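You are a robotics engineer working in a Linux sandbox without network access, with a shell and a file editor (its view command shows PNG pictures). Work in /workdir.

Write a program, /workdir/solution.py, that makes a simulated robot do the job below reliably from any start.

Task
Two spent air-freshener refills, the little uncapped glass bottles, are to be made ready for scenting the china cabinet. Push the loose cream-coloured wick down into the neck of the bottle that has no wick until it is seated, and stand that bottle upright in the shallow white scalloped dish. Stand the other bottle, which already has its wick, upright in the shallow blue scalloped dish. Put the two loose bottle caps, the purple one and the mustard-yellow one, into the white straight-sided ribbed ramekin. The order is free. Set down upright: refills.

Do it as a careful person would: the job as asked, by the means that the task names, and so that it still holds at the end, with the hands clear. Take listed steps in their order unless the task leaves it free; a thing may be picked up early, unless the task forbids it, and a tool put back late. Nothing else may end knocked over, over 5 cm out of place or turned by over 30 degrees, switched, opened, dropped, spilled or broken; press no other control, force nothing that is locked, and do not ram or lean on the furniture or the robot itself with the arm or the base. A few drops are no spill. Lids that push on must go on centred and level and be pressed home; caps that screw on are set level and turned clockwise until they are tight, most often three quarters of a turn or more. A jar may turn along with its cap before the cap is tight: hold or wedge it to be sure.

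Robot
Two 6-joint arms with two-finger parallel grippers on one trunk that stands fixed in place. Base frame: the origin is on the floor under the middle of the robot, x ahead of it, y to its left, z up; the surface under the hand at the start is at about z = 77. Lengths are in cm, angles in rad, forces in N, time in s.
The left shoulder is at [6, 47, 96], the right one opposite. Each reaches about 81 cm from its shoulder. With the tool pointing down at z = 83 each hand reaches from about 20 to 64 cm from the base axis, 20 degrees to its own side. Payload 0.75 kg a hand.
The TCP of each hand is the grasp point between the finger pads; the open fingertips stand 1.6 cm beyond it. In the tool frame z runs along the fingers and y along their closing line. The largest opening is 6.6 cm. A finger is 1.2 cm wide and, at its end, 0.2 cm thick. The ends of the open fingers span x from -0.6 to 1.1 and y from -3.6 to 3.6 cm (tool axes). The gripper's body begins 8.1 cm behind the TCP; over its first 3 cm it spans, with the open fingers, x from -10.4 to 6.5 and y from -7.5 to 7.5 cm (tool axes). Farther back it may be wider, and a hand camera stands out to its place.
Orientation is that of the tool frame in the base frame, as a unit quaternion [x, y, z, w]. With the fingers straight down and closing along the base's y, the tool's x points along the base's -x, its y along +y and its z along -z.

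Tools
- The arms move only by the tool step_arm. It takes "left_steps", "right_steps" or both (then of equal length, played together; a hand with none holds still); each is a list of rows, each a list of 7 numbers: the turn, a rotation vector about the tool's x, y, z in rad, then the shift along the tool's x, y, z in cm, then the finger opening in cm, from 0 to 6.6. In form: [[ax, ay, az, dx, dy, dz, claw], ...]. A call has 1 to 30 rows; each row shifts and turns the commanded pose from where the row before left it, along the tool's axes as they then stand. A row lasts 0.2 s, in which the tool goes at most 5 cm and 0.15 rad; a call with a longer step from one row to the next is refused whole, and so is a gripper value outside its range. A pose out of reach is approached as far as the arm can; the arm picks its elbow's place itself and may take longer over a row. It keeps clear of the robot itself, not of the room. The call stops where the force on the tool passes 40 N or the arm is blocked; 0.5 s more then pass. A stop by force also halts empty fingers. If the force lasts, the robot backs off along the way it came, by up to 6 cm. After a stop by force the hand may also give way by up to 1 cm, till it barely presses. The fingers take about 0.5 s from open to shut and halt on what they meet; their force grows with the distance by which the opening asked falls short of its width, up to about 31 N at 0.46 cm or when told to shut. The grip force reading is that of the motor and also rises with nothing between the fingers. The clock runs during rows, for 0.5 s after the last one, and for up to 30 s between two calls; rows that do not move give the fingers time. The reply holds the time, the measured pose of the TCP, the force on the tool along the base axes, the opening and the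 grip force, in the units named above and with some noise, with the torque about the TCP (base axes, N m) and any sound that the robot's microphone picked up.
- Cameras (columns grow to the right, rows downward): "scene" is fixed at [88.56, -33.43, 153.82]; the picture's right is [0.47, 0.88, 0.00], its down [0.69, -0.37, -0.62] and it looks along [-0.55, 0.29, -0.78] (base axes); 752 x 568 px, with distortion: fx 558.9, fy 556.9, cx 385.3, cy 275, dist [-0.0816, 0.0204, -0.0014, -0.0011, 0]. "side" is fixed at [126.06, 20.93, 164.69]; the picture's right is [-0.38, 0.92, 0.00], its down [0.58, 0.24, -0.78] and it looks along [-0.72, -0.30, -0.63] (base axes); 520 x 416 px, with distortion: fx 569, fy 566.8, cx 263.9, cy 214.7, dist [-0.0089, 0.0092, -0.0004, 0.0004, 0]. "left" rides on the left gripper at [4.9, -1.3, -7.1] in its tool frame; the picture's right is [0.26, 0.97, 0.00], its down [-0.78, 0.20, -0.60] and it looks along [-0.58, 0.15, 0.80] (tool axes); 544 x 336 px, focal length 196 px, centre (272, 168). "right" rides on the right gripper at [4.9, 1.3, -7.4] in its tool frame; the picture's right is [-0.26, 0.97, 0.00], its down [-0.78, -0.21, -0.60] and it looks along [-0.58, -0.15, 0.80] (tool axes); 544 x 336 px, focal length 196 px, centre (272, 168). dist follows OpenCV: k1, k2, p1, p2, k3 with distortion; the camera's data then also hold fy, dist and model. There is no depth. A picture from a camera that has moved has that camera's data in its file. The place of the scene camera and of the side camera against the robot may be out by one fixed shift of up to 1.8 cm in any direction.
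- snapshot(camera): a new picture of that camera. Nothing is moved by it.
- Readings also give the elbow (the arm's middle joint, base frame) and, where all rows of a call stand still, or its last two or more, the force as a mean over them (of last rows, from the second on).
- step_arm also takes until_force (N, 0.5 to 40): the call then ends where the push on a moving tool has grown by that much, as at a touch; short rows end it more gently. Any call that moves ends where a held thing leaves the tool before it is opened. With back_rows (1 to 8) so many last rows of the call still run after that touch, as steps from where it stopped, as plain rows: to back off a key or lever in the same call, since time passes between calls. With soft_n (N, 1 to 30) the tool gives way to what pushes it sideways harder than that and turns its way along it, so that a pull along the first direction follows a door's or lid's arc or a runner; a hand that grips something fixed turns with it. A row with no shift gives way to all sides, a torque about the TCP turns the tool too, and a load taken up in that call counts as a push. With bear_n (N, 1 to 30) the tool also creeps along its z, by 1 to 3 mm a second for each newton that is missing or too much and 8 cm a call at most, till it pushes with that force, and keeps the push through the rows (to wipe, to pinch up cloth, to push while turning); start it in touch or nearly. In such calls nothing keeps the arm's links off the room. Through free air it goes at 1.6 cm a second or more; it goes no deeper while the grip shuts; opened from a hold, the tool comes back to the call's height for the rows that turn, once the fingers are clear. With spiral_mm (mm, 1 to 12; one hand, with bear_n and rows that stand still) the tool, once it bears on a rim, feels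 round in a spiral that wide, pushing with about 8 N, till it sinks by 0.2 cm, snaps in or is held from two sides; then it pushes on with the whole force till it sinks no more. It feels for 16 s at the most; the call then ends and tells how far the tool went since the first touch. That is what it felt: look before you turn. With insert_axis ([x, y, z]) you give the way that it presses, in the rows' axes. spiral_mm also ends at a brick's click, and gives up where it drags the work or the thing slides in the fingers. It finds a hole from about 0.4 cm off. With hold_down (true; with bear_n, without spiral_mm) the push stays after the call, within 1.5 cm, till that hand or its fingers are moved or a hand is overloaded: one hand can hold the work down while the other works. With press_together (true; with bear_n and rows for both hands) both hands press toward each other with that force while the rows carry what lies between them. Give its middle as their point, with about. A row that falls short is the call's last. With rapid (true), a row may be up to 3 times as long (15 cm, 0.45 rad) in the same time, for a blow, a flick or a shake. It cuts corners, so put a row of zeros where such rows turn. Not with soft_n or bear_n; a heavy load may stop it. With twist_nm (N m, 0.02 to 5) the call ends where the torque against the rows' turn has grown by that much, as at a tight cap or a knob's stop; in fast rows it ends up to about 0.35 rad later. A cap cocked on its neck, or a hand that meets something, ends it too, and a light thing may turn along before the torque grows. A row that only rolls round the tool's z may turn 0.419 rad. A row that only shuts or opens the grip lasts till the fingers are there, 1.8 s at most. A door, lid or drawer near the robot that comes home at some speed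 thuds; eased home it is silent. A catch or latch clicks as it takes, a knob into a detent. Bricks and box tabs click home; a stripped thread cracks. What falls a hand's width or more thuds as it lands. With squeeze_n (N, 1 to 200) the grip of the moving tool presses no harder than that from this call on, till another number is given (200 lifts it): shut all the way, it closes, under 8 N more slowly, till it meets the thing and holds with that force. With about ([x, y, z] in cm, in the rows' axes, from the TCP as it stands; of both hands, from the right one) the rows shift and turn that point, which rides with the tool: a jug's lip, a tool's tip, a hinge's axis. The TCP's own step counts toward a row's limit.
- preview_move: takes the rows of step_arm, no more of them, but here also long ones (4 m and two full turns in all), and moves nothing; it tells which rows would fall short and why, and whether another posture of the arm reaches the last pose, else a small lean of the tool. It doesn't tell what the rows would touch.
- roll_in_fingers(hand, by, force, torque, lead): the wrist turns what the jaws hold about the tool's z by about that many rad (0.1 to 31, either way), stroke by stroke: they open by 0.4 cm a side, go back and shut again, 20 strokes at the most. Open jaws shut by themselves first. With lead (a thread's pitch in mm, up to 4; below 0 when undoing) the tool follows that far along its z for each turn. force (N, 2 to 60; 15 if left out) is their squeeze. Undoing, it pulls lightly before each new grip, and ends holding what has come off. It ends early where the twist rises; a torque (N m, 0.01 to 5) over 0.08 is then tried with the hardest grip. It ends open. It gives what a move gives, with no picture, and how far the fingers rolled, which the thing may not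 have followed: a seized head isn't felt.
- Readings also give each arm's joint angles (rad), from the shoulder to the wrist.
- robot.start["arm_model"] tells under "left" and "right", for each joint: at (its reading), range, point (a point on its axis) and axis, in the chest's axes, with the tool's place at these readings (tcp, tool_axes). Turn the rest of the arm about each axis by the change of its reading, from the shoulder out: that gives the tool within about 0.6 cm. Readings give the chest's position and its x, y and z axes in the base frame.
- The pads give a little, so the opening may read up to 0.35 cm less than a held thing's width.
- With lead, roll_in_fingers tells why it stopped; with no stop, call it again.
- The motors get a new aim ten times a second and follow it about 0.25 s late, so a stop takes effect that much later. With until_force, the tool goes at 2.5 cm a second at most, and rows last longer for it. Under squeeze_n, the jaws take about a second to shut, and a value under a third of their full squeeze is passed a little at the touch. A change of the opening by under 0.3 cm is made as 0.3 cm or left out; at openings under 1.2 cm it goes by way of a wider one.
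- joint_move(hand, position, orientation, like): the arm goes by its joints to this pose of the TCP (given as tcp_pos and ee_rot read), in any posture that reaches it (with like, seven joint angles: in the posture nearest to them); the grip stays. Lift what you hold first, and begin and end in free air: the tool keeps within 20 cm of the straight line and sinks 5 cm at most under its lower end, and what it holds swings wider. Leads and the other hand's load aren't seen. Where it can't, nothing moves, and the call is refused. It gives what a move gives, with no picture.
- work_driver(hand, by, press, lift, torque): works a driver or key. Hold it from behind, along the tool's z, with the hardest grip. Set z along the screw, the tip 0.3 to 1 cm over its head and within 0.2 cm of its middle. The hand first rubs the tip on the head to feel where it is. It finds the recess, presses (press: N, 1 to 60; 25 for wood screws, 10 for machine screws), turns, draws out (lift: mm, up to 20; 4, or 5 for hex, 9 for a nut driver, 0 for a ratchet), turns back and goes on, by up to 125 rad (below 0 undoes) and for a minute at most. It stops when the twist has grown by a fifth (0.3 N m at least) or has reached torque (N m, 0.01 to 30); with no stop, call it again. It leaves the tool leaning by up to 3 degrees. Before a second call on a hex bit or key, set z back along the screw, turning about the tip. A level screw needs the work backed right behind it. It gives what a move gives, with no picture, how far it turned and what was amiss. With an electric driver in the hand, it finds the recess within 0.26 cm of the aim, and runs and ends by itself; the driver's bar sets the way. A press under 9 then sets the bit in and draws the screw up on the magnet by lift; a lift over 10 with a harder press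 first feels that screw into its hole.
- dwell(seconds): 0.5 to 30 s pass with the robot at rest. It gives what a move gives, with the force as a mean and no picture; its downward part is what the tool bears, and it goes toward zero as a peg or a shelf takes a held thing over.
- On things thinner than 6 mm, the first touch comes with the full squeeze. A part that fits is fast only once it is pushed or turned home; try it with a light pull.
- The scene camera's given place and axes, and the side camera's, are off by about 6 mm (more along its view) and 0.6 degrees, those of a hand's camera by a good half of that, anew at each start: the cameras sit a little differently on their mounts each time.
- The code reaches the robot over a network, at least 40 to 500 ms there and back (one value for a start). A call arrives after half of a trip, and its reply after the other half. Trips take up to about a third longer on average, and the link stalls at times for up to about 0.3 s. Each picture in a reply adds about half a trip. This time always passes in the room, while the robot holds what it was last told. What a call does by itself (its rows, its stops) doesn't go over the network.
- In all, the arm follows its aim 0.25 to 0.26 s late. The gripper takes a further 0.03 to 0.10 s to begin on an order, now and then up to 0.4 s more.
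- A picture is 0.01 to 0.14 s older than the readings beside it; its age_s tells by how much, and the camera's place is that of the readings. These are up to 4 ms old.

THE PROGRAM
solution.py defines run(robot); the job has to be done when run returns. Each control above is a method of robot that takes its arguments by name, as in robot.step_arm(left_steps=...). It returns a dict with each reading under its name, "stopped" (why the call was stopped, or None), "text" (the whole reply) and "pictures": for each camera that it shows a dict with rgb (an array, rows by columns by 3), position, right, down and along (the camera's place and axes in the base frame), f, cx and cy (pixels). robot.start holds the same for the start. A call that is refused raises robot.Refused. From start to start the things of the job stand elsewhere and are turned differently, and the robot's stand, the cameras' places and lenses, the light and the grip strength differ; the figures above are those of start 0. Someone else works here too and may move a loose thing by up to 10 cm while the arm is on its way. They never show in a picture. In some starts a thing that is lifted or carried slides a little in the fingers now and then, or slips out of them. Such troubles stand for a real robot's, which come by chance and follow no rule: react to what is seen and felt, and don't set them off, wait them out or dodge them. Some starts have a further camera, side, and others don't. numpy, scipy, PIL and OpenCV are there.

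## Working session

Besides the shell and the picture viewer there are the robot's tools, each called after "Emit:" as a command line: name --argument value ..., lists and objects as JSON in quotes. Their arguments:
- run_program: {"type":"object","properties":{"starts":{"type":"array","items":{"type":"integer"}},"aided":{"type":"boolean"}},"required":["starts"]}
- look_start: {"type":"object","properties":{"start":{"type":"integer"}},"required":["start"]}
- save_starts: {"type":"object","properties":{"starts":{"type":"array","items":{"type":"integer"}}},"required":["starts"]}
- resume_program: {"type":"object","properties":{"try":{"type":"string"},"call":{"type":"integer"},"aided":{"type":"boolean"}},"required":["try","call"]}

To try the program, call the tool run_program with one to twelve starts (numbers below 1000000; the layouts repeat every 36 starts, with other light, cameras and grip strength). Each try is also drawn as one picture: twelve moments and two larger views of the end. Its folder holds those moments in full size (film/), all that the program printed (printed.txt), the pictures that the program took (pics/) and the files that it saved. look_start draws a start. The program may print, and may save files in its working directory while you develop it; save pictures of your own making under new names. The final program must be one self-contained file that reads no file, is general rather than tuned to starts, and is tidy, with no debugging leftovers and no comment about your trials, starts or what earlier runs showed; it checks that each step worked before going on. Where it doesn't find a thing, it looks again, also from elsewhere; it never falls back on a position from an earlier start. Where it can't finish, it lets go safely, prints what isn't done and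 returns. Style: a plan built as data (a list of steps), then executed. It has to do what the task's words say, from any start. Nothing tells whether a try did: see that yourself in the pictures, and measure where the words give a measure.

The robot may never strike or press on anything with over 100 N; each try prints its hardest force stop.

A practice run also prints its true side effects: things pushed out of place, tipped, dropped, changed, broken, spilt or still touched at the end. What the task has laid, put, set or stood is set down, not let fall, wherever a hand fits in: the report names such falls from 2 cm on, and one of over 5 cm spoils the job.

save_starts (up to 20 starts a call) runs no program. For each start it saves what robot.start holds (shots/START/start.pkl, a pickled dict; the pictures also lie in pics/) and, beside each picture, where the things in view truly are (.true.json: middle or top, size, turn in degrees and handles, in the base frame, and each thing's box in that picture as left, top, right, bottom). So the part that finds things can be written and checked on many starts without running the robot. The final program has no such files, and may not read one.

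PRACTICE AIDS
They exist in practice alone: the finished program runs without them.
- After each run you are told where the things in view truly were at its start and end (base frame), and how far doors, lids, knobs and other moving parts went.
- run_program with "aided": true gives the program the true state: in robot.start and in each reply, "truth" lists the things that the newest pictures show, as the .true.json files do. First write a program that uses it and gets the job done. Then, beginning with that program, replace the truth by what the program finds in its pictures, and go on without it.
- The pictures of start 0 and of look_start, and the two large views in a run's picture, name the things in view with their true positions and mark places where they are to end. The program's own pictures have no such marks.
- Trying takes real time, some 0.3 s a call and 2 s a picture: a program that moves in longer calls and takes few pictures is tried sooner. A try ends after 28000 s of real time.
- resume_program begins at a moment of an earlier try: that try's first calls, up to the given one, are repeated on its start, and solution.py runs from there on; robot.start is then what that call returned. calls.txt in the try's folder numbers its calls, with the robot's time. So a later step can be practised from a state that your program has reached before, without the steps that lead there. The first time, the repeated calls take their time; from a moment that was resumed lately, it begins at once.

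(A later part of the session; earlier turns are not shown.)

```bash
cd /workdir/dev; sed -n 1,400p p4_job.py
```

```text
# ---------------------------------------------------------------- the job

@dataclass(frozen=True)
class Grip:
    """How a thing is taken: how far from its foot, with what opening beforehand and what squeeze."""
    height: float
    opening: float
    squeeze: float


@dataclass
class Hold:
    """A thing in the hand, in tool axes."""
    name: str
    thing: Thing

    @property
    def tilt(self):
        """The angle between the fingers and the thing's axis."""
        return float(np.arctan2(-self.thing.axis[0], -self.thing.axis[2]))

    def placed(self, tcp, axes):
        return replace(self.thing, foot=tcp + axes @ self.thing.foot, axis=axes @ self.thing.axis)

    def slide(self, length):
        self.thing = replace(self.thing, foot=self.thing.at(length))

    @property
    def hang(self):
        """How far the foot is below the TCP when the thing is upright."""
        return float(-self.thing.foot @ self.thing.axis)

    @property
    def load(self):
        kind, axis = KINDS[self.thing.kind], self.thing.axis
        ring = kind.radius * circle(12) @ np.array([Y, np.cross(axis, Y), axis])
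        return np.vstack([self.thing.at(height) + ring for height in np.linspace(0, 0.7 * kind.height, 3)])


@dataclass(order=True)
class Way:
    """A way to carry a thing with one hand to a place: a vessel's name, or the thing as it is to be on the table."""
    cost: float = np.inf
    arm: Arm = field(default=None, compare=False)
    tilt: float = field(default=None, compare=False)
    place: object = field(default=None, compare=False)


GRIPS = {"bottle": Grip(2.6, OPEN, 25), "purple cap": Grip(3.4, 5.0, 14), "yellow cap": Grip(3.4, 5.0, 14),
         "wick": Grip(WICK_GRASP, 3.0, 200)}
VESSELS = ("white dish", "blue dish", "ramekin")
CAPS = ("purple cap", "yellow cap")
BOTTLES = ("wicked bottle", "bare bottle")
LEAST_SCORE = {"wick": 0.75, "yellow cap": 0.65, "purple cap": 0.55, "bottle": 0.45}
FOUND, PLAIN = 0.5, 0.75
TILTS = (0.15, 0.35, 0.55, 0.7, 0.85, 1.0)
RIGHTING_TILTS = (0.9, 1.05, 1.2, -0.75, -0.95)
TURNING_TILTS = (1.3, 1.6, 1.9, -1.3, -1.6, -1.9)
AWKWARD, IMPOSSIBLE = 8, 15
CAP_SPARE = 1.4
CLEAR_LEVEL = TABLE + 12.5
BETWEEN_ARMS = np.array([36.0, -2.0, TABLE])
PRESS_POINT, HARDEST_PRESS = np.array([1.0, 0.0, 0.4]), 1.8

# Places for the right hand to look from, mirrored for the left: the TCP, and the hand's swing, tilt and roll.
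VANTAGES = [(40, -32, 103, -0.6, -0.55, 0), (34, -18, 98, -0.6, -0.55, 0), (27, -6, 98, -0.6, -0.3, 0),
            (32, -7, 98, 1.2, -0.55, 0), (38, -7, 100, 1.2, 0.1, 0), (44, -6, 98, 0.6, 0.3, 0),
            (56, -19, 98, 0, 0.3, 0), (44, -20, 98, -0.6, -0.3, 0), (56, -21, 98, -0.6, 0.3, 0),
            (36, -24, 96, -0.2, 1.2, 0.5), (36, -36, 95, 0.1, 1.25, 0), (44, -38, 97, 0.6, 0.3, 0),
            (52, -32, 98, 1.2, -0.3, 0), (46, -32, 98, 1.2, -0.55, 0)]
PARKED = (30, -47, 105, 0, 0.1, 0)


def kind_of(name):
    return "bottle" if name in BOTTLES else name


def posture(arm, x, y, z, swing, tilt, roll):
    tcp = np.array([x, y * arm.sign, z], float)
    facing = heading(bearing(tcp - arm.shoulder) + swing * arm.sign)
    return arm.solve(tcp, hand_axes(-Z, facing, tilt) @ turn(Z, roll * arm.sign))


def grasp_point(thing, tilt):
    """Where the thing's axis crosses the tool's z: nearer the fingertips for a thing that lies."""
    if thing.upright:
        return 0 * Z
    steepness = abs(tilt) + np.arcsin(thing.axis[2])
    fingertip = 1.6 * np.sin(steepness) + 0.6 * abs(np.cos(steepness)) + (0 if thing.kind == "wick" else 0.5)
    return Z * max(0.6, (fingertip - KINDS[thing.kind].radius) / np.sin(steepness))


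def axes_over(thing, tilt):
    """Tool axes for holding a lying thing from above at this angle to its axis; below zero, with the hand turned over."""
    return hand_axes(-thing.axis, np.sign(tilt) * unit(thing.axis * thing.axis[2] - Z), tilt)


def foreseen_hold(name, thing, tilt):
    axis = -np.array([np.sin(tilt), 0, np.cos(tilt)])
    return Hold(name, replace(thing, foot=grasp_point(thing, tilt) - axis * GRIPS[thing.kind].height, axis=axis))


def handy_place(arm, point):
    """The place on the way from the shoulder to a point at which the arm works best."""
    return flat(arm.shoulder) + 47 * unit(flat(point - arm.shoulder)) + Z * TABLE


class Job:
    """What is known of the table, and the skills that the steps are made of."""

    def __init__(self, robot):
        self.arms = [Arm(robot, "right"), Arm(robot, "left")]
        self.views = []
        self.things, self.unseen, self.seated = {}, set(), False

    def others(self, *names):
        return [thing for name, thing in self.things.items() if name not in names]

    def known(self, name):
        if name not in self.things:
            raise Trouble(f"the {name} is not to be seen")
        return self.things[name]

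    def note(self, name, thing):
        self.things[name] = thing
        self.unseen.discard(name)

    def inside(self, name, vessel):
        return name in self.things and vessel in self.things and name != vessel \
            and span(self.things[name].middle - self.things[vessel].foot) < 3.4

    def gape(self, name):
        """How far the hand opens round a thing. In a vessel it opens little, lest the fingers wedge in it."""
        if any(self.inside(name, vessel) for vessel in VESSELS):
            return 2 * KINDS[kind_of(name)].radius + 1.25
        return GRIPS[kind_of(name)].opening

    # ---- getting about

    def travel(self, arm, q, level=CLEAR_LEVEL):
        held = arm.held
        arm.follow(route(arm, q, self.others(held and held.name), held.load if held else NO_LOAD, level))
        self.check_hold(arm)

    def park(self, arm):
        if arm.gap(arm.goal, posture(arm, *PARKED)) > 5:
            self.travel(arm, posture(arm, *PARKED), CLEAR_LEVEL + 7)

    def use(self, arm):
        """Give the table to one arm, and calibrate that arm if it has not worked yet."""
        self.park(self.arms[arm is self.arms[0]])
        if not arm.calibrated:
            self.tour(arm)

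    def check_hold(self, arm):
        if arm.held and arm.opening < 0.25:
            hold, arm.held = arm.held, None
            self.things[hold.name] = hold.placed(arm.tcp, arm.axes).set_on(TABLE)
            raise Trouble(f"the {hold.name} is not in the hand")

    # ---- looking

    def take_stock(self):
        """Look the whole table over, with the left hand as well if the right one misses something."""
        self.unseen = {*VESSELS, *CAPS, *BOTTLES, "wick"}
        for arm in self.arms:
            if self.unseen:
                self.survey(arm)

    def tour(self, arm):
        """Pictures of the table from all round. The first ones of an arm also serve to calibrate it."""
        self.park(self.arms[arm is self.arms[0]])
        arm.grip(OPEN)
        views = []
        for vantage in VANTAGES:
            self.travel(arm, posture(arm, *vantage), CLEAR_LEVEL + 5)
            views.append(arm.snap())
        if not arm.calibrated:
            arm.calibrate(views)
            arm.displace(self.mismatch(views), views)
        return views

    def mismatch(self, views):
        """The shift that squares an arm's first pictures with the things seen before, or else with the table's height."""
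        shifts = [thing.foot - seen.foot for thing in self.things.values() if thing.upright
                  for seen in self.candidates(views, thing.kind, thing.foot, 4, TABLE)[:1]] \
            or [Z * (TABLE - seen.level) for name in VESSELS + CAPS for seen in search(views, name, *WHOLE_TABLE, TABLE)[:1]
                if seen.score > FOUND]
        return np.median(shifts or [0 * Z], axis=0)

    def survey(self, arm):
        """Look for all that has not been seen yet."""
        views = self.tour(arm)
        if arm.side == "right":
            self.views = views
        for name in VESSELS + CAPS:
            if name in self.unseen:
                self.find(views, name, *WHOLE_TABLE, TABLE)
        if self.unseen.intersection(BOTTLES):
            self.find_bottles(views)
        for name in self.unseen.intersection(BOTTLES, self.things):
            self.find(views, name, self.things[name].middle, 16, TABLE, lying=True)
        if "bare bottle" in self.things and self.things["bare bottle"].proud:
            self.things.pop("wick", None)
            self.unseen.discard("wick")
        elif "wick" in self.unseen:
            self.find(views, "wick", *WHOLE_TABLE, TABLE, lying=True)

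    def candidates(self, views, kind, centre, reach, level, lying=False):
        """What may be a thing of this kind so far from a point, best first. Caps are sought standing and lying."""
        found = search(views, kind, centre, reach, level, lying and kind not in CAPS)
        if kind == "bottle" and len(views) > 1:
            for dish in (self.things[name] for name in VESSELS[:2] if name in self.things):
                if np.all(abs(dish.foot - centre)[:2] < reach):
                    found += search(views, kind, dish.foot, 4, dish.level + KINDS[dish.kind].floor, lying, most=1)
        if kind in CAPS and not any(cap.score > PLAIN for cap in found):
            found += [cap for cap in search(views, kind, centre, reach, level, lying=True) if cap.score > PLAIN]
        return best_first(thing for thing in found if thing.score > LEAST_SCORE.get(kind, FOUND))

    def find_bottles(self, views):
        """Tell the standing bottles apart by their wicks and by where they last were."""
        def moved(name, bottle):
            return min(span(bottle.foot - self.things[name].foot), 15) if name in self.things else 15

        def doubt(name, bottle):
            wicked = self.things[name].proud > 0 if name in self.things else name == "wicked bottle"
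            return moved(name, bottle) - 40 * bottle.score + 20 * (bool(bottle.proud) != wicked)

        found = [replace(bottle, proud=WICK_PROUD * (wick_shadow(views, bottle) > 0.3))
                 for bottle in self.candidates(views, "bottle", *WHOLE_TABLE, TABLE)]
        pairs = [(name, bottle) for name in BOTTLES for bottle in found
                 if moved(name, bottle) < 2 or (bottle.score > FOUND + 0.05 and (bottle.proud or name == "bare bottle"))]
        for name, bottle in sorted(pairs, key=lambda pair: doubt(*pair)):
            if name in self.unseen and all(span(bottle.middle - self.things[other].middle) > 3.5
                                           for other in BOTTLES if other not in self.unseen):
                self.note(name, replace(bottle, proud=WICK_PROUD) if self.seated or name == "wicked bottle" else bottle)

    def find(self, views, name, centre, reach, level, lying=False, least=0.45):
        """Look for a thing so far from a point and note where it is. Tells whether it was there.

        The farther a find is from where the thing was last, the more clearly it has to show.
        """
        def merit(thing):
            return thing.score - (0.12 * ramp(span(thing.middle - last.middle), 4, 14) if last else 0)

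        last = self.things.get(name)
        rivals = [self.things[other] for other in (BOTTLES if name in BOTTLES else VESSELS[:VESSELS.index(name)]
                                                   if name in VESSELS else ("ramekin",))
                  if other != name and other in self.things]
        found = max((thing for thing in self.candidates(views, kind_of(name), centre, reach, level, lying)
                     if merit(thing) > least and all(span(thing.middle - rival.middle) > 3.5 for rival in rivals)),
                    key=merit, default=None)
        if name in CAPS and "ramekin" in self.things and not (found and merit(found) > PLAIN):
            found = cap_in_ramekin(views, name, self.things["ramekin"]) or found
        if found:
            self.note(name, replace(found, proud=last.proud if last else 0.0))
        return bool(found)

    def notice(self, view, name):
        """Find a thing again in one picture, where it was or farther off. What stands in it has gone along."""
        last = self.known(name)
        contents = [other for other in CAPS + BOTTLES if name in VESSELS and self.inside(other, name)]
        if not any(self.find([view], name, last.middle, reach, last.level, not last.upright, least)
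                   for reach, least in ((3, 0.45), (14, 0.6))):
            return False
        for other in contents:
            self.things[other] = replace(self.things[other], foot=self.things[other].foot + self.things[name].foot - last.foot)
        return True

    @staticmethod
    def lookout(arm, point, q, level, aside=0.0):
        """A posture at this height, facing as in q, from which the camera sees a point beside the fingertips."""
        axes = arm.pose(q)[1]
        facing = unit(flat(np.cross(axes[:, 1], Z)))
        full_tilt = np.arctan2(facing @ axes[:, 2], -axes[2, 2])
        above, height = flat(point) + Z * level + np.cross(Z, facing) * aside, level - point[2]
        best = Stance(IMPOSSIBLE, arm.keep_wrist(q, above))
        tilts = (min(abs(full_tilt), 0.45), 0.3, 0.6, 0.0, 0.75, 0.9)
        for rank, tilt in enumerate((full_tilt,) if arm.held and arm.held.name != "wick" else tilts):
            tcp, axes = above - facing * (height * np.tan(tilt) - 2.0 / np.cos(tilt)), hand_axes(-Z, facing, tilt)
            found = arm.solve(tcp, axes, q)
            if found is not None and room_from_robot(tcp + GRIPPER_BODY @ axes.T) > 1:
                best = min(best, Stance(0.4 * rank + strain(found), found))
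        return best.q

    @staticmethod
    def glance(arm):
        """A picture with the load marked as hiding the view. A bottle that it shows to have slid is taken as it now is."""
        view, hold = arm.snap(), arm.held
        if hold:
            if hold.name in BOTTLES:
                hold.thing = slid_bottle(view, hold.thing) or hold.thing
            view.hide(arm.tcp + hold.load @ arm.axes.T, margin=3)
        return view

    def look_for(self, arm, name, q, level=CLEAR_LEVEL, aside=0.0):
        """Go and see where a thing is now; if it has gone, look from higher up, farther back and either side."""
        middle = self.known(name).middle
        for rise, back, shift in ((0, 0, aside), (9, 6, 7), (9, 6, -7)):
            point = middle - back * unit(flat(middle - arm.shoulder))
            self.travel(arm, self.lookout(arm, point, q, level + rise, shift), level)
            view = self.glance(arm)
            if self.notice(view, name):
                return view
        raise Trouble(f"the {name} is no longer where it was")

    def free_spot(self, wish, name):
        """The thing as it would stand on bare table with room around it, as near as may be to the wished spot."""
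        spots = grid(wish, 15, 1.0)
        spots = spots[(spots[:, 0] > 26) & (spots[:, 1] > -45)]
        spots = spots[colour_share(self.views, "wood", spots[:, None] + np.vstack([0 * Z, 3 * circle(6)])) > 0.6]
        if not len(spots):
            raise Trouble("there is no free spot on the table")
        room = np.array([min(thing.distance(spot[None] + Z) for thing in self.others(name)) for spot in spots])
        return replace(self.things[name], foot=spots[np.argmax(np.minimum(room, 6.5) - 0.25 * span(spots - wish))], axis=Z)

    # ---- taking and leaving

    def grasp_stance(self, arm, name, tilt, thing=None):
        thing = thing or self.things[name]
        point, opening, things = thing.at(GRIPS[thing.kind].height), self.gape(name), self.others(name)
        if thing.upright:
            return best_stance(arm, point, 0 * Z, tilt, opening, things)
        axes = axes_over(thing, tilt)
        return rate(arm, point - axes @ grasp_point(thing, tilt), axes, opening, things, NO_LOAD, 6.0)

    def release_stance(self, arm, hold, place):
        """The best posture for leaving the held thing at its place. It may lean a little, as it rocks upright by itself."""
        def stance_at(spot, extra=0.0):
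            tilt = np.clip(hold.tilt, -0.75, 1.0)
            stance = best_stance(arm, spot, hold.thing.foot, tilt, opening, things, hold.load[12:])
            return replace(stance, cost=stance.cost + extra + (tilt - hold.tilt) ** 4 / 0.18 ** 4)

        opening, things = 2 * KINDS[hold.thing.kind].radius + 0.8, self.others(hold.name)
        if isinstance(place, Thing):
            if place.upright:
                return stance_at(place.foot)
            axes = axes_over(place, hold.tilt)
            return rate(arm, place.foot - axes @ hold.thing.foot, axes, opening, things, hold.load, 6.0)
        spot = self.known(place).at(KINDS[place].floor)
        if hold.name not in CAPS:
            return stance_at(spot)
        spot, beyond = spot + CAP_SPARE * Z, turn(Z, bearing(spot - arm.shoulder)).T
        if any(self.inside(cap, place) for cap in CAPS if cap != hold.name):
            return min(stance_at(spot + radius * way @ beyond) for radius in (1.3, 1.8) for way in circle(12))
        return min(stance_at(spot + 1.6 * way @ beyond, 1 - way[0]) for way in circle(8))

    def best_way(self, name, place, start=None):
        """The best way to a place, from where the thing is or else from a given start."""
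        thing, best = start or self.known(name), Way()
        for arm, tilt in product(self.arms, TILTS if thing.upright else RIGHTING_TILTS if place.upright else TURNING_TILTS):
            extra = 0.5 * tilt ** 2 * thing.upright + 0.7 * (not arm.calibrated)
            taking = self.grasp_stance(arm, name, tilt, thing).cost
            if extra + taking < best.cost:
                leaving = self.release_stance(arm, foreseen_hold(name, thing, tilt), place).cost
                if max(taking, leaving) < IMPOSSIBLE:
                    best = min(best, Way(extra + taking + leaving, arm, tilt, place))
        return best

    def turning_way(self, name, onward):
        """The best way to lay a lying thing down afresh, given what it costs to go on from each way that it may lie."""
        thing, best = self.known(name), Way()
        slope = FALLEN_SLOPES[0] * (name in BOTTLES)
        for arm in self.arms:
            spot = self.free_spot(handy_place(arm, thing.middle), name).foot
            for axis in circle(12) * np.cos(slope) + Z * np.sin(slope):
                laid = replace(thing, foot=spot - axis * KINDS[thing.kind].height / 2, axis=axis).set_on(TABLE)
                way = self.best_way(name, laid)
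                if way.cost < best.cost:
                    best = min(best, replace(way, cost=way.cost + onward(laid)))
        return best

    def pick(self, arm, name, tilt):
        """Take a thing up, following it if it has been moved."""
        self.use(arm)
        arm.grip(self.gape(name))
        for _ in range(4):
            expected, stance = self.known(name), self.grasp_stance(arm, name, tilt)
            if stance.cost > IMPOSSIBLE:
                raise Trouble(f"the {arm.side} hand cannot get at the {name}")
            first = self.look_for(arm, name, stance.q, aside=4.0 * (name == "wick"))
            thing, stance = self.things[name], self.grasp_stance(arm, name, tilt)
            if thing.upright != expected.upright:
                raise Trouble(f"the {name} has toppled")
            if span(thing.middle - expected.middle) > 3.5 or stance.cost > IMPOSSIBLE:
                continue
            hover = max(thing.top[2] + thing.upright * thing.proud + 2.4, arm.pose(stance.q)[0][2] + 2.7 + KINDS[thing.kind].radius)
            self.travel(arm, self.lookout(arm, thing.middle, stance.q, hover) if thing.upright
                        else arm.at_height(stance.q, hover), hover)
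            second = arm.snap()
            self.things[name] = refine([first, second], thing)
            stance = self.grasp_stance(arm, name, tilt)
            if refine([second], self.things[name]).score > FOUND and stance.cost < IMPOSSIBLE:
                self.travel(arm, arm.at_height(stance.q, hover), hover)
                return self.take(arm, name, tilt, stance.q)
        raise Trouble(f"the {name} does not stay in view")

    def take(self, arm, name, tilt, q):
```

```bash
cd /workdir/dev; sed -n 400,760p p4_job.py
```

```text
    def take(self, arm, name, tilt, q):
        """Go down on a thing and grip it; a wick is gripped with the fingertips on the table."""
        thing, grip, height = self.things[name], GRIPS[kind_of(name)], arm.pose(q)[0][2]
        if name != "wick" and arm.lower(q, 0.9, give=0.9):
            raise Trouble(f"the hand met something above the {name}")
        if name == "wick" and not (arm.lower(arm.shifted(q, -1.5 * Z), 0.3, expected=height) and arm.tcp[2] < height + 0.9):
            raise Trouble("the fingertips did not meet the table beside the wick")
        arm.grip(0.0, squeeze_n=grip.squeeze)
        arm.rest()
        if not -0.5 < arm.opening - 2 * KINDS[thing.kind].radius < 0.5:
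            raise Trouble(f"the fingers did not close on the {name}")
        if name == "wick":
            crossing = arm.tcp + arm.axes @ grasp_point(thing, tilt)
            axis = np.sign(tilt) * unit(np.cross(arm.axes[:, 1], Z))
            thing = refine([arm.snap()], replace(thing, foot=crossing + axis * dot(thing.foot - crossing, axis), axis=axis))
        foot, axis = arm.axes.T @ (thing.foot - arm.tcp), arm.axes.T @ thing.axis
        if name != "wick":
            foot, axis = foot * [1, 0, 1], unit(axis * [1, 0, 1])
        arm.held = Hold(name, replace(thing, foot=foot, axis=axis))
        arm.rise(2.0)
        self.check_hold(arm)

    def deliver(self, arm, place):
        """Carry the held thing low over the table and set it down, seeing that it and its place are as they were."""
        hold, vessel = arm.held, place if isinstance(place, str) else None
        for _ in range(6):
            carried, stance = hold.thing, self.release_stance(arm, hold, place)
            if stance.cost > IMPOSSIBLE:
                break
            level = arm.pose(stance.q)[0][2] + (4.0 if vessel == "ramekin" else 4.4)
            self.travel(arm, arm.at_height(stance.q, level), level)
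            view = self.glance(arm)
            if hold.thing is not carried:
                continue
            if vessel:
                expected = self.things[vessel]
                if not self.notice(view, vessel):
                    self.look_for(arm, vessel, stance.q, level, aside=6.0)
                moved = self.things[vessel].foot - expected.foot
                if span(moved) > 1.0 or hold.thing is not carried:
                    continue
                stance.q = arm.shifted(stance.q, moved)
                self.travel(arm, arm.at_height(stance.q, level), level)
            resting = arm.pose(stance.q)[0][2] - CAP_SPARE * (vessel == "ramekin")
            stands = arm.lower(arm.at_height(stance.q, resting - 1.5), 0.4, expected=resting)
            if hold.name in BOTTLES:
                self.glance(arm)
            self.check_hold(arm)
            if abs(hold.tilt - Hold(hold.name, carried).tilt) > 0.2 or (hold.thing is not carried and not stands):
                arm.rise(2.5)
            elif not stands or arm.tcp[2] - resting > (2.0 if vessel == "ramekin" else 3.2):
                raise Trouble(f"the {hold.name} did not come to rest where it should")
            else:
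                return self.let_go(arm, self.things[vessel].at(KINDS[vessel].floor)[2] if vessel else place.level)
        raise Trouble(f"the {arm.side} hand cannot get the {hold.name} to its place")

    def let_go(self, arm, level):
        """Open the hand round a thing that rests on this level, and rise clear of it."""
        hold, arm.held = arm.held, None
        thing = hold.placed(arm.tcp, arm.axes)
        self.things[hold.name] = replace(thing, axis=Z if thing.upright else unit(flat(thing.axis))).set_on(level)
        for opening in (arm.opening + 0.6, self.gape(hold.name)):
            arm.grip(min(opening, OPEN))
        arm.rise(3.0)
        arm.go(arm.at_height(arm.goal, max(CLEAR_LEVEL, arm.tcp[2])), step=1.5)

    def carry(self, name, way):
        if way.arm is None:
            raise Trouble(f"neither hand can get the {name} to its place")
        self.pick(way.arm, name, way.tilt)
        self.deliver(way.arm, way.place)
        way.arm.grip(OPEN)
        self.look_for(way.arm, name, way.arm.goal)

    def stand_up(self, name):
        """Stand a thing on the table if it has fallen over, turning it round first if it points the wrong way."""
        for _ in range(4):
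            if self.known(name).upright:
                return
            spots = [self.free_spot(handy_place(arm, self.things[name].middle), name) for arm in self.arms]
            way = min(self.best_way(name, spot) for spot in spots)
            if way.cost > AWKWARD:
                way = min(way, self.turning_way(name, lambda laid: 2 + min(self.best_way(name, spot, laid).cost for spot in spots)))
            self.carry(name, way)
        raise Trouble(f"the {name} does not stand up")

    def put(self, name, vessel):
        """Stand a thing in a vessel, by way of the table if no one hand reaches both with ease."""
        for _ in range(4):
            self.stand_up(name)
            way = self.best_way(name, vessel)
            if way.cost > 5:
                spot = self.free_spot(BETWEEN_ARMS, name)
                if span(spot.foot - self.things[name].foot) > 8:
                    detour, onward = self.best_way(name, spot), self.best_way(name, vessel, spot)
                    way = detour if max(detour.cost, onward.cost) + 2.5 < way.cost else way
            self.carry(name, way)
            if self.is_in(name, vessel):
                return
        raise Trouble(f"the {name} did not get into the {vessel}")

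    def is_in(self, name, vessel):
        if name in self.unseen or not self.inside(name, vessel):
            return False
        thing = self.things[name]
        return vessel == "ramekin" or (thing.upright and span(thing.foot - self.things[vessel].foot) < 1.6)

    # ---- the wick

    def neck_stance(self, arm, hold, name):
        """The posture in which the held wick is as deep in the bottle as the fingers allow.

        It is taken from a side on which the white collar shows against bare wood.
        """
        def clutter(facing):
            backdrop = bottle.foot + facing * ticks(7, 16, 4)[:, None] + np.cross(Z, facing) * ticks(-3, 3, 3)
            return 1.5 * ramp(colour_share(self.views, "wood", backdrop.reshape(-1, 3)), 0.85, 0.25)

        bottle, depth = self.known(name), hold.hang - 1.9
        return best_stance(arm, bottle.top - Z * depth, hold.thing.foot, hold.tilt, 2.5,
                           self.others(name, hold.name), rise=depth + 2, dislike=clutter)

    def fit_wick(self, name, bottle):
        """Take the wick by its dark end, find the neck with its tip, and push it home."""
        def bother(arm, wick=None):
            return self.grasp_stance(arm, name, WICK_TILT, wick).cost + 3 * (arm.side == "left")

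        arm = self.arms[0]
        self.stand_up(bottle)
        if not self.things[bottle].proud:
            hold = foreseen_hold(name, self.known(name), WICK_TILT)
            if min(map(bother, self.arms)) > AWKWARD:
                self.carry(name, self.turning_way(name, lambda laid: min(bother(arm, laid) for arm in self.arms)))
            arm = min(self.arms, key=bother)
            handy = handy_place(arm, self.things[bottle].foot)
            if span(self.things[bottle].foot - handy) > 11 or self.neck_stance(arm, hold, bottle).cost > 2.5:
                self.carry(bottle, self.best_way(bottle, self.free_spot(handy, bottle)))
            self.pick(arm, name, WICK_TILT)
            arm.sounds = ""
            self.thread(arm, bottle, self.aim(arm, bottle))
        self.press_home(arm, bottle)

    def aim(self, arm, name):
        """Look at the neck and at the upright wick from both sides, and give the posture for going in."""
        hold = arm.held
        for _ in range(4):
            expected, stance = self.things[name], self.neck_stance(arm, hold, name)
            if stance.cost > IMPOSSIBLE:
                break
            views = [self.look_for(arm, name, stance.q, expected.top[2] + hold.hang + 3.0)]
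            bottle, stance = self.things[name], self.neck_stance(arm, hold, name)
            if span(bottle.foot - expected.foot) > 3.5 or stance.cost > IMPOSSIBLE:
                continue
            axes = arm.pose(stance.q)[1]
            for aside in (-3.5, 3.5):
                tcp = bottle.top + Z * 1.6 - unit(flat(axes[:, 2])) * 3.0 + axes[:, 1] * aside - axes @ hold.thing.foot
                self.travel(arm, arm.shifted(stance.q, tcp - arm.pose(stance.q)[0]), tcp[2])
                views.append(self.glance(arm))
            bottle, slide = refine(views[1:], bottle, 0.6), wick_slide(views, hold.thing)
            hold.slide(slide if abs(slide) > 0.4 else 0.0)
            if bottle.score > FOUND:
                self.things[name] = bottle
                return stance.q
        raise Trouble(f"the wick cannot be brought over the {name}")

    def dab(self, arm, name, q, offset):
        """Lower the tip on the collar, always in the same way. Tells whether it met it, and how far from the hole."""
        hold, (tcp, axes) = arm.held, arm.pose(q)

        def collar_in_view():
            view = self.glance(arm)
            self.check_hold(arm)
            bottle = refine([view], self.things[name], 0.3)
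            if bottle.score < FOUND:
                raise Trouble(f"the {name} is no longer under the wick")
            return view, bottle

        stroke = arm.shifted(q, 1.7 * Z) - arm.shifted(q, 4.2 * Z)
        start = arm.shifted(q, self.things[name].top + offset + 1.3 * Z - axes @ hold.thing.foot - tcp)
        arm.go(start - np.where(stroke < -2e-3, -0.02, 0.02), step=0.8)
        arm.creep(start)
        view, bottle = collar_in_view()
        bare = view.sample(bottle.top + COLLAR_SPOTS)[0]
        met = arm.lower(start + stroke, 0.15)
        return met, tip_on_collar(*collar_in_view(), bare)

    def thread(self, arm, name, q):
        """Dab the tip on the collar and correct what it misses by, until it goes in; then lower the wick and let go."""
        def depth():
            return (self.things[name].top - hold.placed(arm.tcp, arm.axes).foot)[2]

        hold, offset = arm.held, 0 * Z
        for count in range(14):
            met, miss = self.dab(arm, name, q, offset)
            if span(miss) < (0.1 if met else 0.3):
                arm.lower(arm.shifted(arm.goal, -Z * (hold.hang - 1.9 - depth())), 0.25, give=0.3 if met else 0.6)
                self.check_hold(arm)
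                if depth() > 2.0:
                    break
            elif met:
                miss = miss * (abs(depth()) < 0.6)
                hold.slide(depth() / 2)
            else:
                hold.slide(wick_slide([arm.snap()], hold.thing))
            offset = offset - 0.8 * miss + (0.07 * heading(2.4 * count) if span(miss) < 0.06 else 0)
            arm.rise(max(depth(), 0) + 1.2)
        else:
            raise Trouble("the wick does not find the neck")
        arm.held = None
        del self.things[hold.name]
        self.things[name] = replace(self.things[name], proud=WICK_PROUD)
        arm.grip(2.5)
        arm.rise(6.0, step=0.8)

    def press(self, arm, name):
        """Press on the wick with the shut fingers. Tells whether it snapped into its seat.

        The arm gives way outward under load, so it presses a little inward, lest it drag the wick askew.
        """
        def pressing():
            stance = best_stance(arm, self.things[name].top + Z * WICK_PROUD, PRESS_POINT, WICK_TILT, 0.0, self.others(name), rise=4.0)
            if stance.cost > IMPOSSIBLE:
                raise Trouble("the hand cannot get at the wick in the bottle")
            return stance.q

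        self.look_for(arm, name, pressing(), CLEAR_LEVEL + 1)
        q, way = pressing(), -Z - 0.26 * unit(flat(self.things[name].foot - arm.shoulder))
        self.travel(arm, arm.shifted(q, -3.0 * way), arm.pose(q)[0][2] + 3.0)
        arm.grip(0.0)
        met = arm.lower(arm.shifted(q, 1.2 * way), 0.3)
        for _ in range(8 * met):
            if "snap" not in arm.sounds and arm.tcp[2] - arm.pose(arm.goal)[0][2] < HARDEST_PRESS:
                arm.creep(arm.shifted(arm.goal, 0.3 * way))
        arm.rest()
        arm.go(arm.shifted(q, -0.8 * way), step=0.3)
        arm.rise(3.5, step=0.8)
        arm.grip(OPEN)
        return "snap" in arm.sounds

    def straighten(self, arm, name, swing):
        """Centre the bottle between the fingers, then pinch the wick, which sets it straight one way."""
        def pinching():
            bottle = self.things[name]
            axes = hand_axes(-Z, heading(bearing(bottle.foot - arm.shoulder) + swing), TILTS[0])
            stance = rate(arm, bottle.at(KINDS["bottle"].height + 0.9), axes, OPEN, self.others(name), NO_LOAD, 6.0)
            if stance.cost > IMPOSSIBLE:
                raise Trouble("the hand cannot get at the wick in the bottle")
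            return stance.q

        self.look_for(arm, name, pinching(), CLEAR_LEVEL + 1)
        q = pinching()
        self.travel(arm, arm.shifted(q, 4.0 * Z), arm.pose(q)[0][2] + 4.0)
        if arm.lower(arm.shifted(q, -3.5 * Z), 0.9, give=0.9):
            raise Trouble(f"the hand met something above the {name}")
        arm.grip(0.0, squeeze_n=GRIPS["bottle"].squeeze)
        arm.grip(OPEN)
        arm.go(arm.shifted(q, 3.5 * Z), step=0.8)
        arm.lower(arm.shifted(q, 1.3 * Z), 0.9)
        arm.grip(0.0)
        arm.grip(OPEN)
        arm.rise(4.0, step=0.8)

    def press_home(self, arm, name):
        """Press the wick until it snaps in; one that leans will not, and is straightened both ways first."""
        self.use(arm)
        for swings in ((), (-0.8, 0.8), (0.8, -0.8)):
            for swing in swings:
                self.straighten(arm, name, swing)
            self.seated = self.press(arm, name)
            if self.seated:
                break
        self.look_for(arm, name, arm.goal, CLEAR_LEVEL + 1)

    def is_seated(self, name, bottle):
        return self.seated

    # ---- when something goes wrong

    def put_back(self, arm):
        arm.rise(2.5)
        arm.hop(arm.command)
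        self.check_hold(arm)
        if arm.held:
            self.deliver(arm, self.things[arm.held.name])

    def withdraw(self, arm):
        if arm.held:
            arm.lower(arm.at_height(arm.goal, TABLE + 1), 0.4)
            self.let_go(arm, TABLE)
        if not arm.claw:
            arm.grip(min(arm.opening + 1.25, OPEN))
        arm.go(arm.at_height(arm.goal, max(CLEAR_LEVEL + 2, arm.tcp[2])), step=1.0)
        arm.hop(arm.command)

    def make_safe(self):
        """Put back whatever is still held, and lift the open hand clear."""
        for arm in self.arms:
            for action in (self.put_back, self.withdraw) if arm.held else (self.withdraw,):
                try:
                    action(arm)
                except Trouble as trouble:
                    print(f"While making safe: {trouble}.")


# ---------------------------------------------------------------- the plan

@dataclass(frozen=True)
class Step:
    """One step: a skill, the check that it has worked, the thing, where it goes, and a step that comes first."""
    skill: Callable
    check: Callable
    thing: str
    goal: str
    after: "Step" = None

    def done(self, job):
        return self.check(job, self.thing, self.goal)

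    def __str__(self):
        return f"the {self.thing} into the {self.goal}"


FIT_WICK = Step(Job.fit_wick, Job.is_seated, "wick", "bare bottle")
PLAN = [
    Step(Job.put, Job.is_in, "purple cap", "ramekin"),
    Step(Job.put, Job.is_in, "yellow cap", "ramekin"),
    Step(Job.put, Job.is_in, "wicked bottle", "blue dish"),
    FIT_WICK,
    Step(Job.put, Job.is_in, "bare bottle", "white dish", after=FIT_WICK),
]
TRIES = 5


def run(robot):
    def pending(step):
        return step is not None and tries[step] < TRIES and not step.done(job)

    job, tries = Job(robot), dict.fromkeys(PLAN, 0)
    for _ in range(TRIES * len(PLAN)):
        try:
            job.take_stock()
            if not any(map(pending, PLAN)):
                break
            for step in sorted(PLAN, key=lambda step: tries[step] // 2):
                if pending(step) and not pending(step.after):
                    tries[step] += 1
                    step.skill(job, step.thing, step.goal)
                    if not step.done(job):
                        raise Trouble(f"{step} has not worked")
        except Trouble as trouble:
            print(f"Trouble: {trouble}.")
            job.make_safe()
    try:
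        for arm in job.arms:
            job.park(arm)
    except Trouble as trouble:
        print(f"While parking: {trouble}.")
    for step in PLAN:
        print(f"{'Done' if step.done(job) else 'NOT DONE'}: {step}.")
```

```bash
cd /workdir/dev; cat rec.py; echo ------; cat t39.py; echo ------; cat t40.py; echo -----; cat exp_lay2.py; cat build.sh; ls /workdir/runs
```

```text
# ---- development only: record every call
import pickle as _pickle, traceback as _tb, time as _time
np.set_printoptions(suppress=True, precision=2, linewidth=200)
_TN={'white dish':'white scent dish','blue dish':'blue scent dish','ramekin':'ramekin','purple cap':'lavender refill cap','yellow cap':'vanilla refill cap','bare bottle':'vanilla refill bottle','wicked bottle':'lavender refill bottle','wick':'vanilla wick'}
class _Rec:
    def __init__(s, robot):
        s._r = robot; s.start = robot.start; s.Refused = robot.Refused; s.log = []; s.truth = {}; s.notes = []
        s._t(robot.start); s.t0 = _time.time()
    def _t(s, r):
        for t in r.get('truth') or []:
            o = s.truth.get(t['name']); s.truth[t['name']] = t
            if o and t['name'] in _TN.values() and (np.linalg.norm(np.subtract(o['centre'], t['centre'])) > 0.25 or abs(o.get('tilt',0)-t.get('tilt',0))>3):
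                s.note('      truth', t['name'], t['centre'], t.get('tilt'))
    def note(s, *a): s.notes.append(' '.join(map(str, (len(s.log),) + a)))
    def __getattr__(s, n):
        def f(**kw):
            if len(s.log) > MAX_CALLS: raise _Abort
            try: r = getattr(s._r, n)(**kw)
            except s._r.Refused as e:
                s.log.append((n, kw, str(e))); s.note('REFUSED', n, e); raise
            s.log.append((n, kw, r)); s._t(r)
            odd = [l for l in r['text'].split('\n') if n != 'snapshot' and not l.startswith(('left_', 'right_', 'chest', 'time', 'right joints', 'left joints', 'stops so far'))]
            if odd: s.note('  !!', n, [o[:150] for o in odd])
            return r
        return f
_R = [None]
def _fmt(v):
    if isinstance(v, Arm): return v.side
    if isinstance(v, Thing): return '%s%s%s sc %.2f%s' % (v.kind, v.foot, '' if v.upright else v.axis, v.score, ' proud' if v.proud else '')
    if isinstance(v, (View, list, dict, Hold)): return ''
    if isinstance(v, tuple): return ' '.join(map(_fmt, v))
    if isinstance(v, float): return '%.2f' % v
    return str(v)
def _trace(owner, name, after=None, args=True):
    f = getattr(owner, name) if not isinstance(owner, dict) else owner[name]
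    def g(*a, **k):
        try: r = f(*a, **k)
        except Trouble as e:
            _R[0].note(name, 'TROUBLE', e); raise
        _R[0].note(name, _fmt(tuple(a[1:])) if args else '', '->', _fmt(r), after(a, r) if after else '')
        return r
    if isinstance(owner, dict): owner[name] = g
    else: setattr(owner, name, g)
def _tw():
    w, b = (_R[0].truth.get(n) for n in ('vanilla wick', 'vanilla refill bottle'))
    return ('true wick %s t%s bottle %s t%s' % (w['centre'], w['tilt'], b['centre'], b['tilt'])) if w and b else ''
_trace(Arm, 'displace')
_trace(Job, 'survey', lambda a, r: 'unseen %s' % a[0].unseen + ''.join('\n      %s: %s' % (n, _fmt(t)) for n, t in a[0].things.items()))
_trace(Job, 'best_way', lambda a, r: '%.2f %s %s' % (r.cost, r.arm and r.arm.side, r.tilt))
_trace(Job, 'notice', lambda a, r: a[2] + ': ' + _fmt(a[0].things[a[2]]), False)
_trace(Job, 'take', lambda a, r: '%s op %.2f foot %s tilt %.2f q %s' % (a[2], a[1].opening, a[1].held.thing.foot, a[1].held.tilt, a[1].joints), False)
_trace(Job, 'let_go', lambda a, r: '', False)
_trace(Job, 'aim', lambda a, r: _fmt(a[0].things[a[2]]), False)
def _dab(a, r):
    f = unit(flat(a[1].axes[:, 2])); s = np.cross(Z, f); h = a[1].held; d = h.placed(a[1].tcp, a[1].axes).foot - a[0].things[a[2]].top
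    return 'MISS %.2f %.2f offset %.2f %.2f model %.2f %.2f z %.2f bottle %s %s' % (r[1] @ f, r[1] @ s, a[4] @ f, a[4] @ s, d @ f, d @ s, d[2], a[0].things[a[2]].foot, _tw())
_trace(Job, 'dab', _dab, False)
_trace(Job, 'press', lambda a, r: _tw(), False)
_trace(Job, 'straighten', lambda a, r: _tw(), False)
_trace(Job, 'thread', lambda a, r: _tw(), False)
_trace(Job, 'press_home', lambda a, r: 'seated %s %s' % (a[0].seated, _tw()), False)
_trace(Arm, 'calibrate', lambda a, r: '%s %s' % (np.degrees(a[0].offsets), a[0].mount[:3]))
_creep = Arm.creep; _SH = []
def _cr(s, q, *a):
    _creep(s, q, *a); _SH.append(s.tcp - s.pose(q)[0])
Arm.creep = _cr
_lower = Arm.lower
def _lo(s, end, *a, **k):
    del _SH[:]; r = _lower(s, end, *a, **k)
    _R[0].note('lower', r, 'r %.0f' % span(s.tcp - s.shoulder), 'left %.2f' % (s.tcp[2] - s.pose(end)[0][2]), 'xy', _SH[-1][:2], 'Fz %.1f' % s.force[2], 'short', ' '.join('%.0f' % (100 * v[2]) for v in _SH))
    return r
Arm.lower = _lo
_trace(globals(), 'wick_slide', None, False)
_trace(globals(), 'slid_bottle', None, False)
_trace(Job, 'turning_way', lambda a, r: '%.2f %s %s %s' % (r.cost, r.arm and r.arm.side, r.tilt, _fmt(r.place)), False)
_trace(Job, 'carry', lambda a, r: '%s %s %s %s' % (a[1], a[2].arm.side, a[2].tilt, _fmt(a[2].place)), False)
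class _Abort(BaseException): pass
_safe = Job.make_safe; _NT = [0]; MAX_TROUBLE, MAX_CALLS = 5, 1800
def _ms(s):
    _R[0].note('MAKE SAFE', _tb.format_exc().strip().split('\n')[-1]); _NT[0] += 1; _safe(s)
    if _NT[0] >= MAX_TROUBLE: raise _Abort
Job.make_safe = _ms
_grip = Arm.grip
def _gr(s, o, **k):
    _grip(s, o, **k); _R[0].note('grip', o, '%.2f' % s.opening, s.tcp, _tw())
Arm.grip = _gr
_run = run
def run(robot):
    r = _R[0] = _Rec(robot)
    try: _run(r)
    except _Abort: print('aborted')
    except Exception: print(_tb.format_exc()[-900:])
    finally:
        r.note('wall', round(_time.time() - r.t0), 'from', round(r.t0) % 10000)
        open('notes.txt', 'w').write('\n'.join(r.notes) + '\n')
        if type(robot).__name__ != 'Replay': _pickle.dump((r.start, r.log), open('log.pkl', 'wb'))
------
"""collect the dabs"""
from replay import *
import sol as S, re, os
for run in sys.argv[1:]:
    L=open(f'/workdir/runs/{run}/notes.txt').read().split('\n')
    if not any(' dab ' in l for l in L) or os.path.exists(f'/tmp/dabs_{run}.pkl'): continue
    A,V,R=allviews(run,S); d=[l for l in L if re.match(r'\d+ displace',l)]
    if d and int(d[0].split()[0])<60:
        A['right'].displace(np.array([float(x) for x in re.search(r'\[(.*?)\]',d[0]).group(1).split()]),[v for _,h,v in V if h=='right'])
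    V=[(i,v) for i,h,v in V if h=='right']; D=[]
    for k,l in enumerate(L):
        if re.match(r'\d+ aim  ->',l):
            e=int(l.split()[0]); aim=[v for i,v in V if i<e][-2:]
        m=re.match(r'(\d+) dab  -> (\w+) \[(.*?)\].* z (\S+) bottle \[(.*?)\] true wick (\[.*?\]) t(\S+) bottle (\[.*?\])',l)
        if m:
            e=int(m.group(1)); vs=[v for i,v in V if i<e][-2:]; f=lambda s:np.array([float(x) for x in s.split()])
            nxt=[x for x in L[k+1:] if re.match(r'\d+ (dab|thread) ',x)][0]
            D.append(dict(run=run,call=e,aim=aim,bare=vs[0],view=vs[1],met=m.group(2)=='True',old=f(m.group(3)),z=float(m.group(4)),foot=f(m.group(5)),true=np.array(eval(m.group(6)))-eval(m.group(8)),tilt=float(m.group(7)),went=' thread  ->' in nxt))
    for x in D:
        for v in x['aim']+[x['bare'],x['view']]: v.grains={}; v.rgb=None
    pickle.dump(D,open(f'/tmp/dabs_{run}.pkl','wb')); print(run,len(D),flush=True)
------
"""compare ways of reading the miss"""
from sol import *
import pickle,glob
np.set_printoptions(suppress=True,precision=2,linewidth=200)
D=[d for f in sorted(glob.glob('/tmp/dabs_*.pkl')) for d in pickle.load(open(f,'rb'))]
def fit(rgb,eye,basis,seen):
    rays = unit(COLLAR_SPOTS - eye)
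    def misfit(tip):
        beyond, aside = dot(COLLAR_SPOTS - tip, rays), np.cross(rays, tip - eye)[:, 2:]
        stripe = ramp(abs(aside), WICK_RADIUS + 0.06, WICK_RADIUS - 0.1)
        wick = stripe * ramp(beyond + np.sqrt(np.maximum((WICK_RADIUS - 0.02) ** 2 - aside ** 2, 0)), -0.15, 0.15)
        parts = [(stripe - wick) * basis[0]] + [(1 - wick) * b for b in basis] + [wick * aside * np.ones(3)] + [wick * tint for tint in np.eye(3)]
        parts = np.reshape(np.array(parts)[:,seen], (len(parts), -1)).T; y=rgb[seen].ravel()
        A=parts.T @ parts; A[0,0]*=1.3
        shares = np.linalg.lstsq(A, parts.T @ y, rcond=None)[0]
        return np.sum((parts @ shares - y) ** 2)
    tip = min(disc(1.25, 0.1), key=misfit)
    tip = min(tip + disc(0.12, 0.015), key=misfit)
    behind = -1.35 * unit(eye)
    return (tip if misfit(tip) < 0.7 * misfit(behind) else behind), misfit(tip)/misfit(behind)
E={k:[] for k in 'old aim both syn'.split()}
for d in D:
    b0=Thing('bottle',d['foot'],Z); v=d['view']; b=refine([v],b0,0.3); rgb,seen=v.sample(b.top+COLLAR_SPOTS); eye=flat(v.position-b.top)
    T=[]
    for a in d['aim']:
        ba=refine([a],b0,0.3); R=turn(Z,bearing(a.position-ba.top)-bearing(eye)); s,sn=a.sample(ba.top+COLLAR_SPOTS@R.T); T.append((ba.score,s,sn.mean()))
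    best=max(T,key=lambda t:t[0]+t[2])
    col=np.median(rgb[span(COLLAR_SPOTS)>0.6],axis=0); far=-unit(eye); al=COLLAR_SPOTS@far; sd=COLLAR_SPOTS@np.cross(Z,far)
    hole=ramp(np.hypot(al/1.05,sd),HOLE_RADIUS+0.12,HOLE_RADIUS-0.08)[:,None]
    res=dict(old=(d['old'],0),aim=fit(rgb,eye,[best[1]],seen),both=fit(rgb,eye,[(T[0][1]+T[1][1])/2],seen),syn=fit(rgb,eye,[col*(1-0.65*hole)],seen))
    out='%s %4d %s z%5.2f t%.0f sc%.2f %.2f/%.2f %.2f/%.2f true %s'%(d['run'].ljust(11),d['call'],'M' if d['met'] else '-',d['z'],d['tilt'],b.score,T[0][0],T[0][2],T[1][0],T[1][2],d['true'][:2])
    for k,(t,r) in res.items():
        out+=' | %5.2f %5.2f'%(t[0],t[1])+(' r%.2f'%r if r else ''); E[k].append(span(t-d['true']))
    print(out,'IN' if d['went'] else '',flush=True)
for k,e in E.items(): e=np.array(e); print(k,np.median(e),np.percentile(e,90),(e>0.4).sum(),len(e))
-----


# ---- development only: first lay some things down in awkward ways, then let the plan run
MAX_CALLS, MAX_TROUBLE = 2200, 6
_SETUPS = [
    [('purple cap', 180), ('yellow cap', 90)],
    [('wick', 0), ('purple cap', 0)],
    [('wick', -90), ('yellow cap', -60)],
    [('bare bottle', 10), ('wick', 170)],
    [('wicked bottle', -30), ('wick', -30)],
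    [('wick', -140), ('purple cap', -100)],
]
_stock = Job.take_stock; _ONCE = []
def _stock2(job):
    _stock(job)
    if _ONCE: return
    _ONCE.append(1)
    key = int(abs(job.things['ramekin'].foot[1]) * 0) + _KEY(job)
    for name, deg in _SETUPS[key % len(_SETUPS)]:
        thing = job.things[name]; best = Way()
        for arm in job.arms[:1]:
            spot = job.free_spot(handy_place(arm, thing.middle), name).foot
            for d in (0, 15, -15, 30, -30, 45, -45, 60, -60, 90, -90, 120, -120):
                axis = heading(np.radians(deg + d)); laid = replace(thing, foot=spot - axis * KINDS[thing.kind].height / 2, axis=axis).set_on(TABLE)
                for tilt in ((1.0, 0.85, -0.75) if thing.upright else TURNING_TILTS):
                    c = job.grasp_stance(arm, name, tilt).cost + job.release_stance(arm, foreseen_hold(name, thing, tilt), laid).cost
                    if c < 12: best = min(best, Way(c * 0.2 + abs(d) / 15, arm, tilt, laid))
        _R[0].note('SETUP', name, deg, best.cost, best.tilt, _fmt(best.place) if best.arm else None)
        if best.arm:
            try: job.carry(name, best)
            except Trouble as t: print('setup trouble', t); job.make_safe()
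    _R[0].note('SETUP DONE'); _stock(job)
def _KEY(job):
    c = np.array(_R[0].start['truth'][0]['centre']); T = {t['name']: np.array(t['centre']) for t in _R[0].start['truth']}
    keys = [(51.4, 1.8), (40.5, 12.5), (41.2, 12.3), (56.7, 6.1), (47.6, 7.3), (49.7, 11.9)]
    return int(np.argmin([np.linalg.norm(T['ramekin'][:2] - k) for k in keys]))
Job.take_stock = _stock2
#!/bin/bash
cd /workdir/dev; cat "$@" > ../solution.py; python -m py_compile ../solution.py && wc -l ../solution.py
003_start0
004_start0
004_start1
005_start1
006_start1
006_start2
006_start3
006_start7
007_start1
007_start2
007_start20
007_start25
007_start3
007_start4
007_start5
007_start6
008_start1
008_start20
008_start25
008_start5
009_start1
009_start5
010_start14
010_start2
010_start20
010_start33
010_start5
010_start9
011_start1
011_start14
011_start2
011_start20
011_start5
011_start9
012_start1
012_start10
012_start11
012_start12
012_start33
012_start9
013_start1
013_start11
013_start33
013_start5
013_start9
014_start13
014_start15
014_start16
014_start17
014_start18
014_start8
015_start18
016_start18
017_start33
018_start19
018_start21
018_start22
018_start23
018_start24
018_start26
018_start27
018_start28
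019_start21
019_start23
019_start24
019_start29
019_start30
019_start31
019_start32
019_start34
019_start35
020_start29
020_start30
020_start31
020_start32
020_start34
020_start35
```

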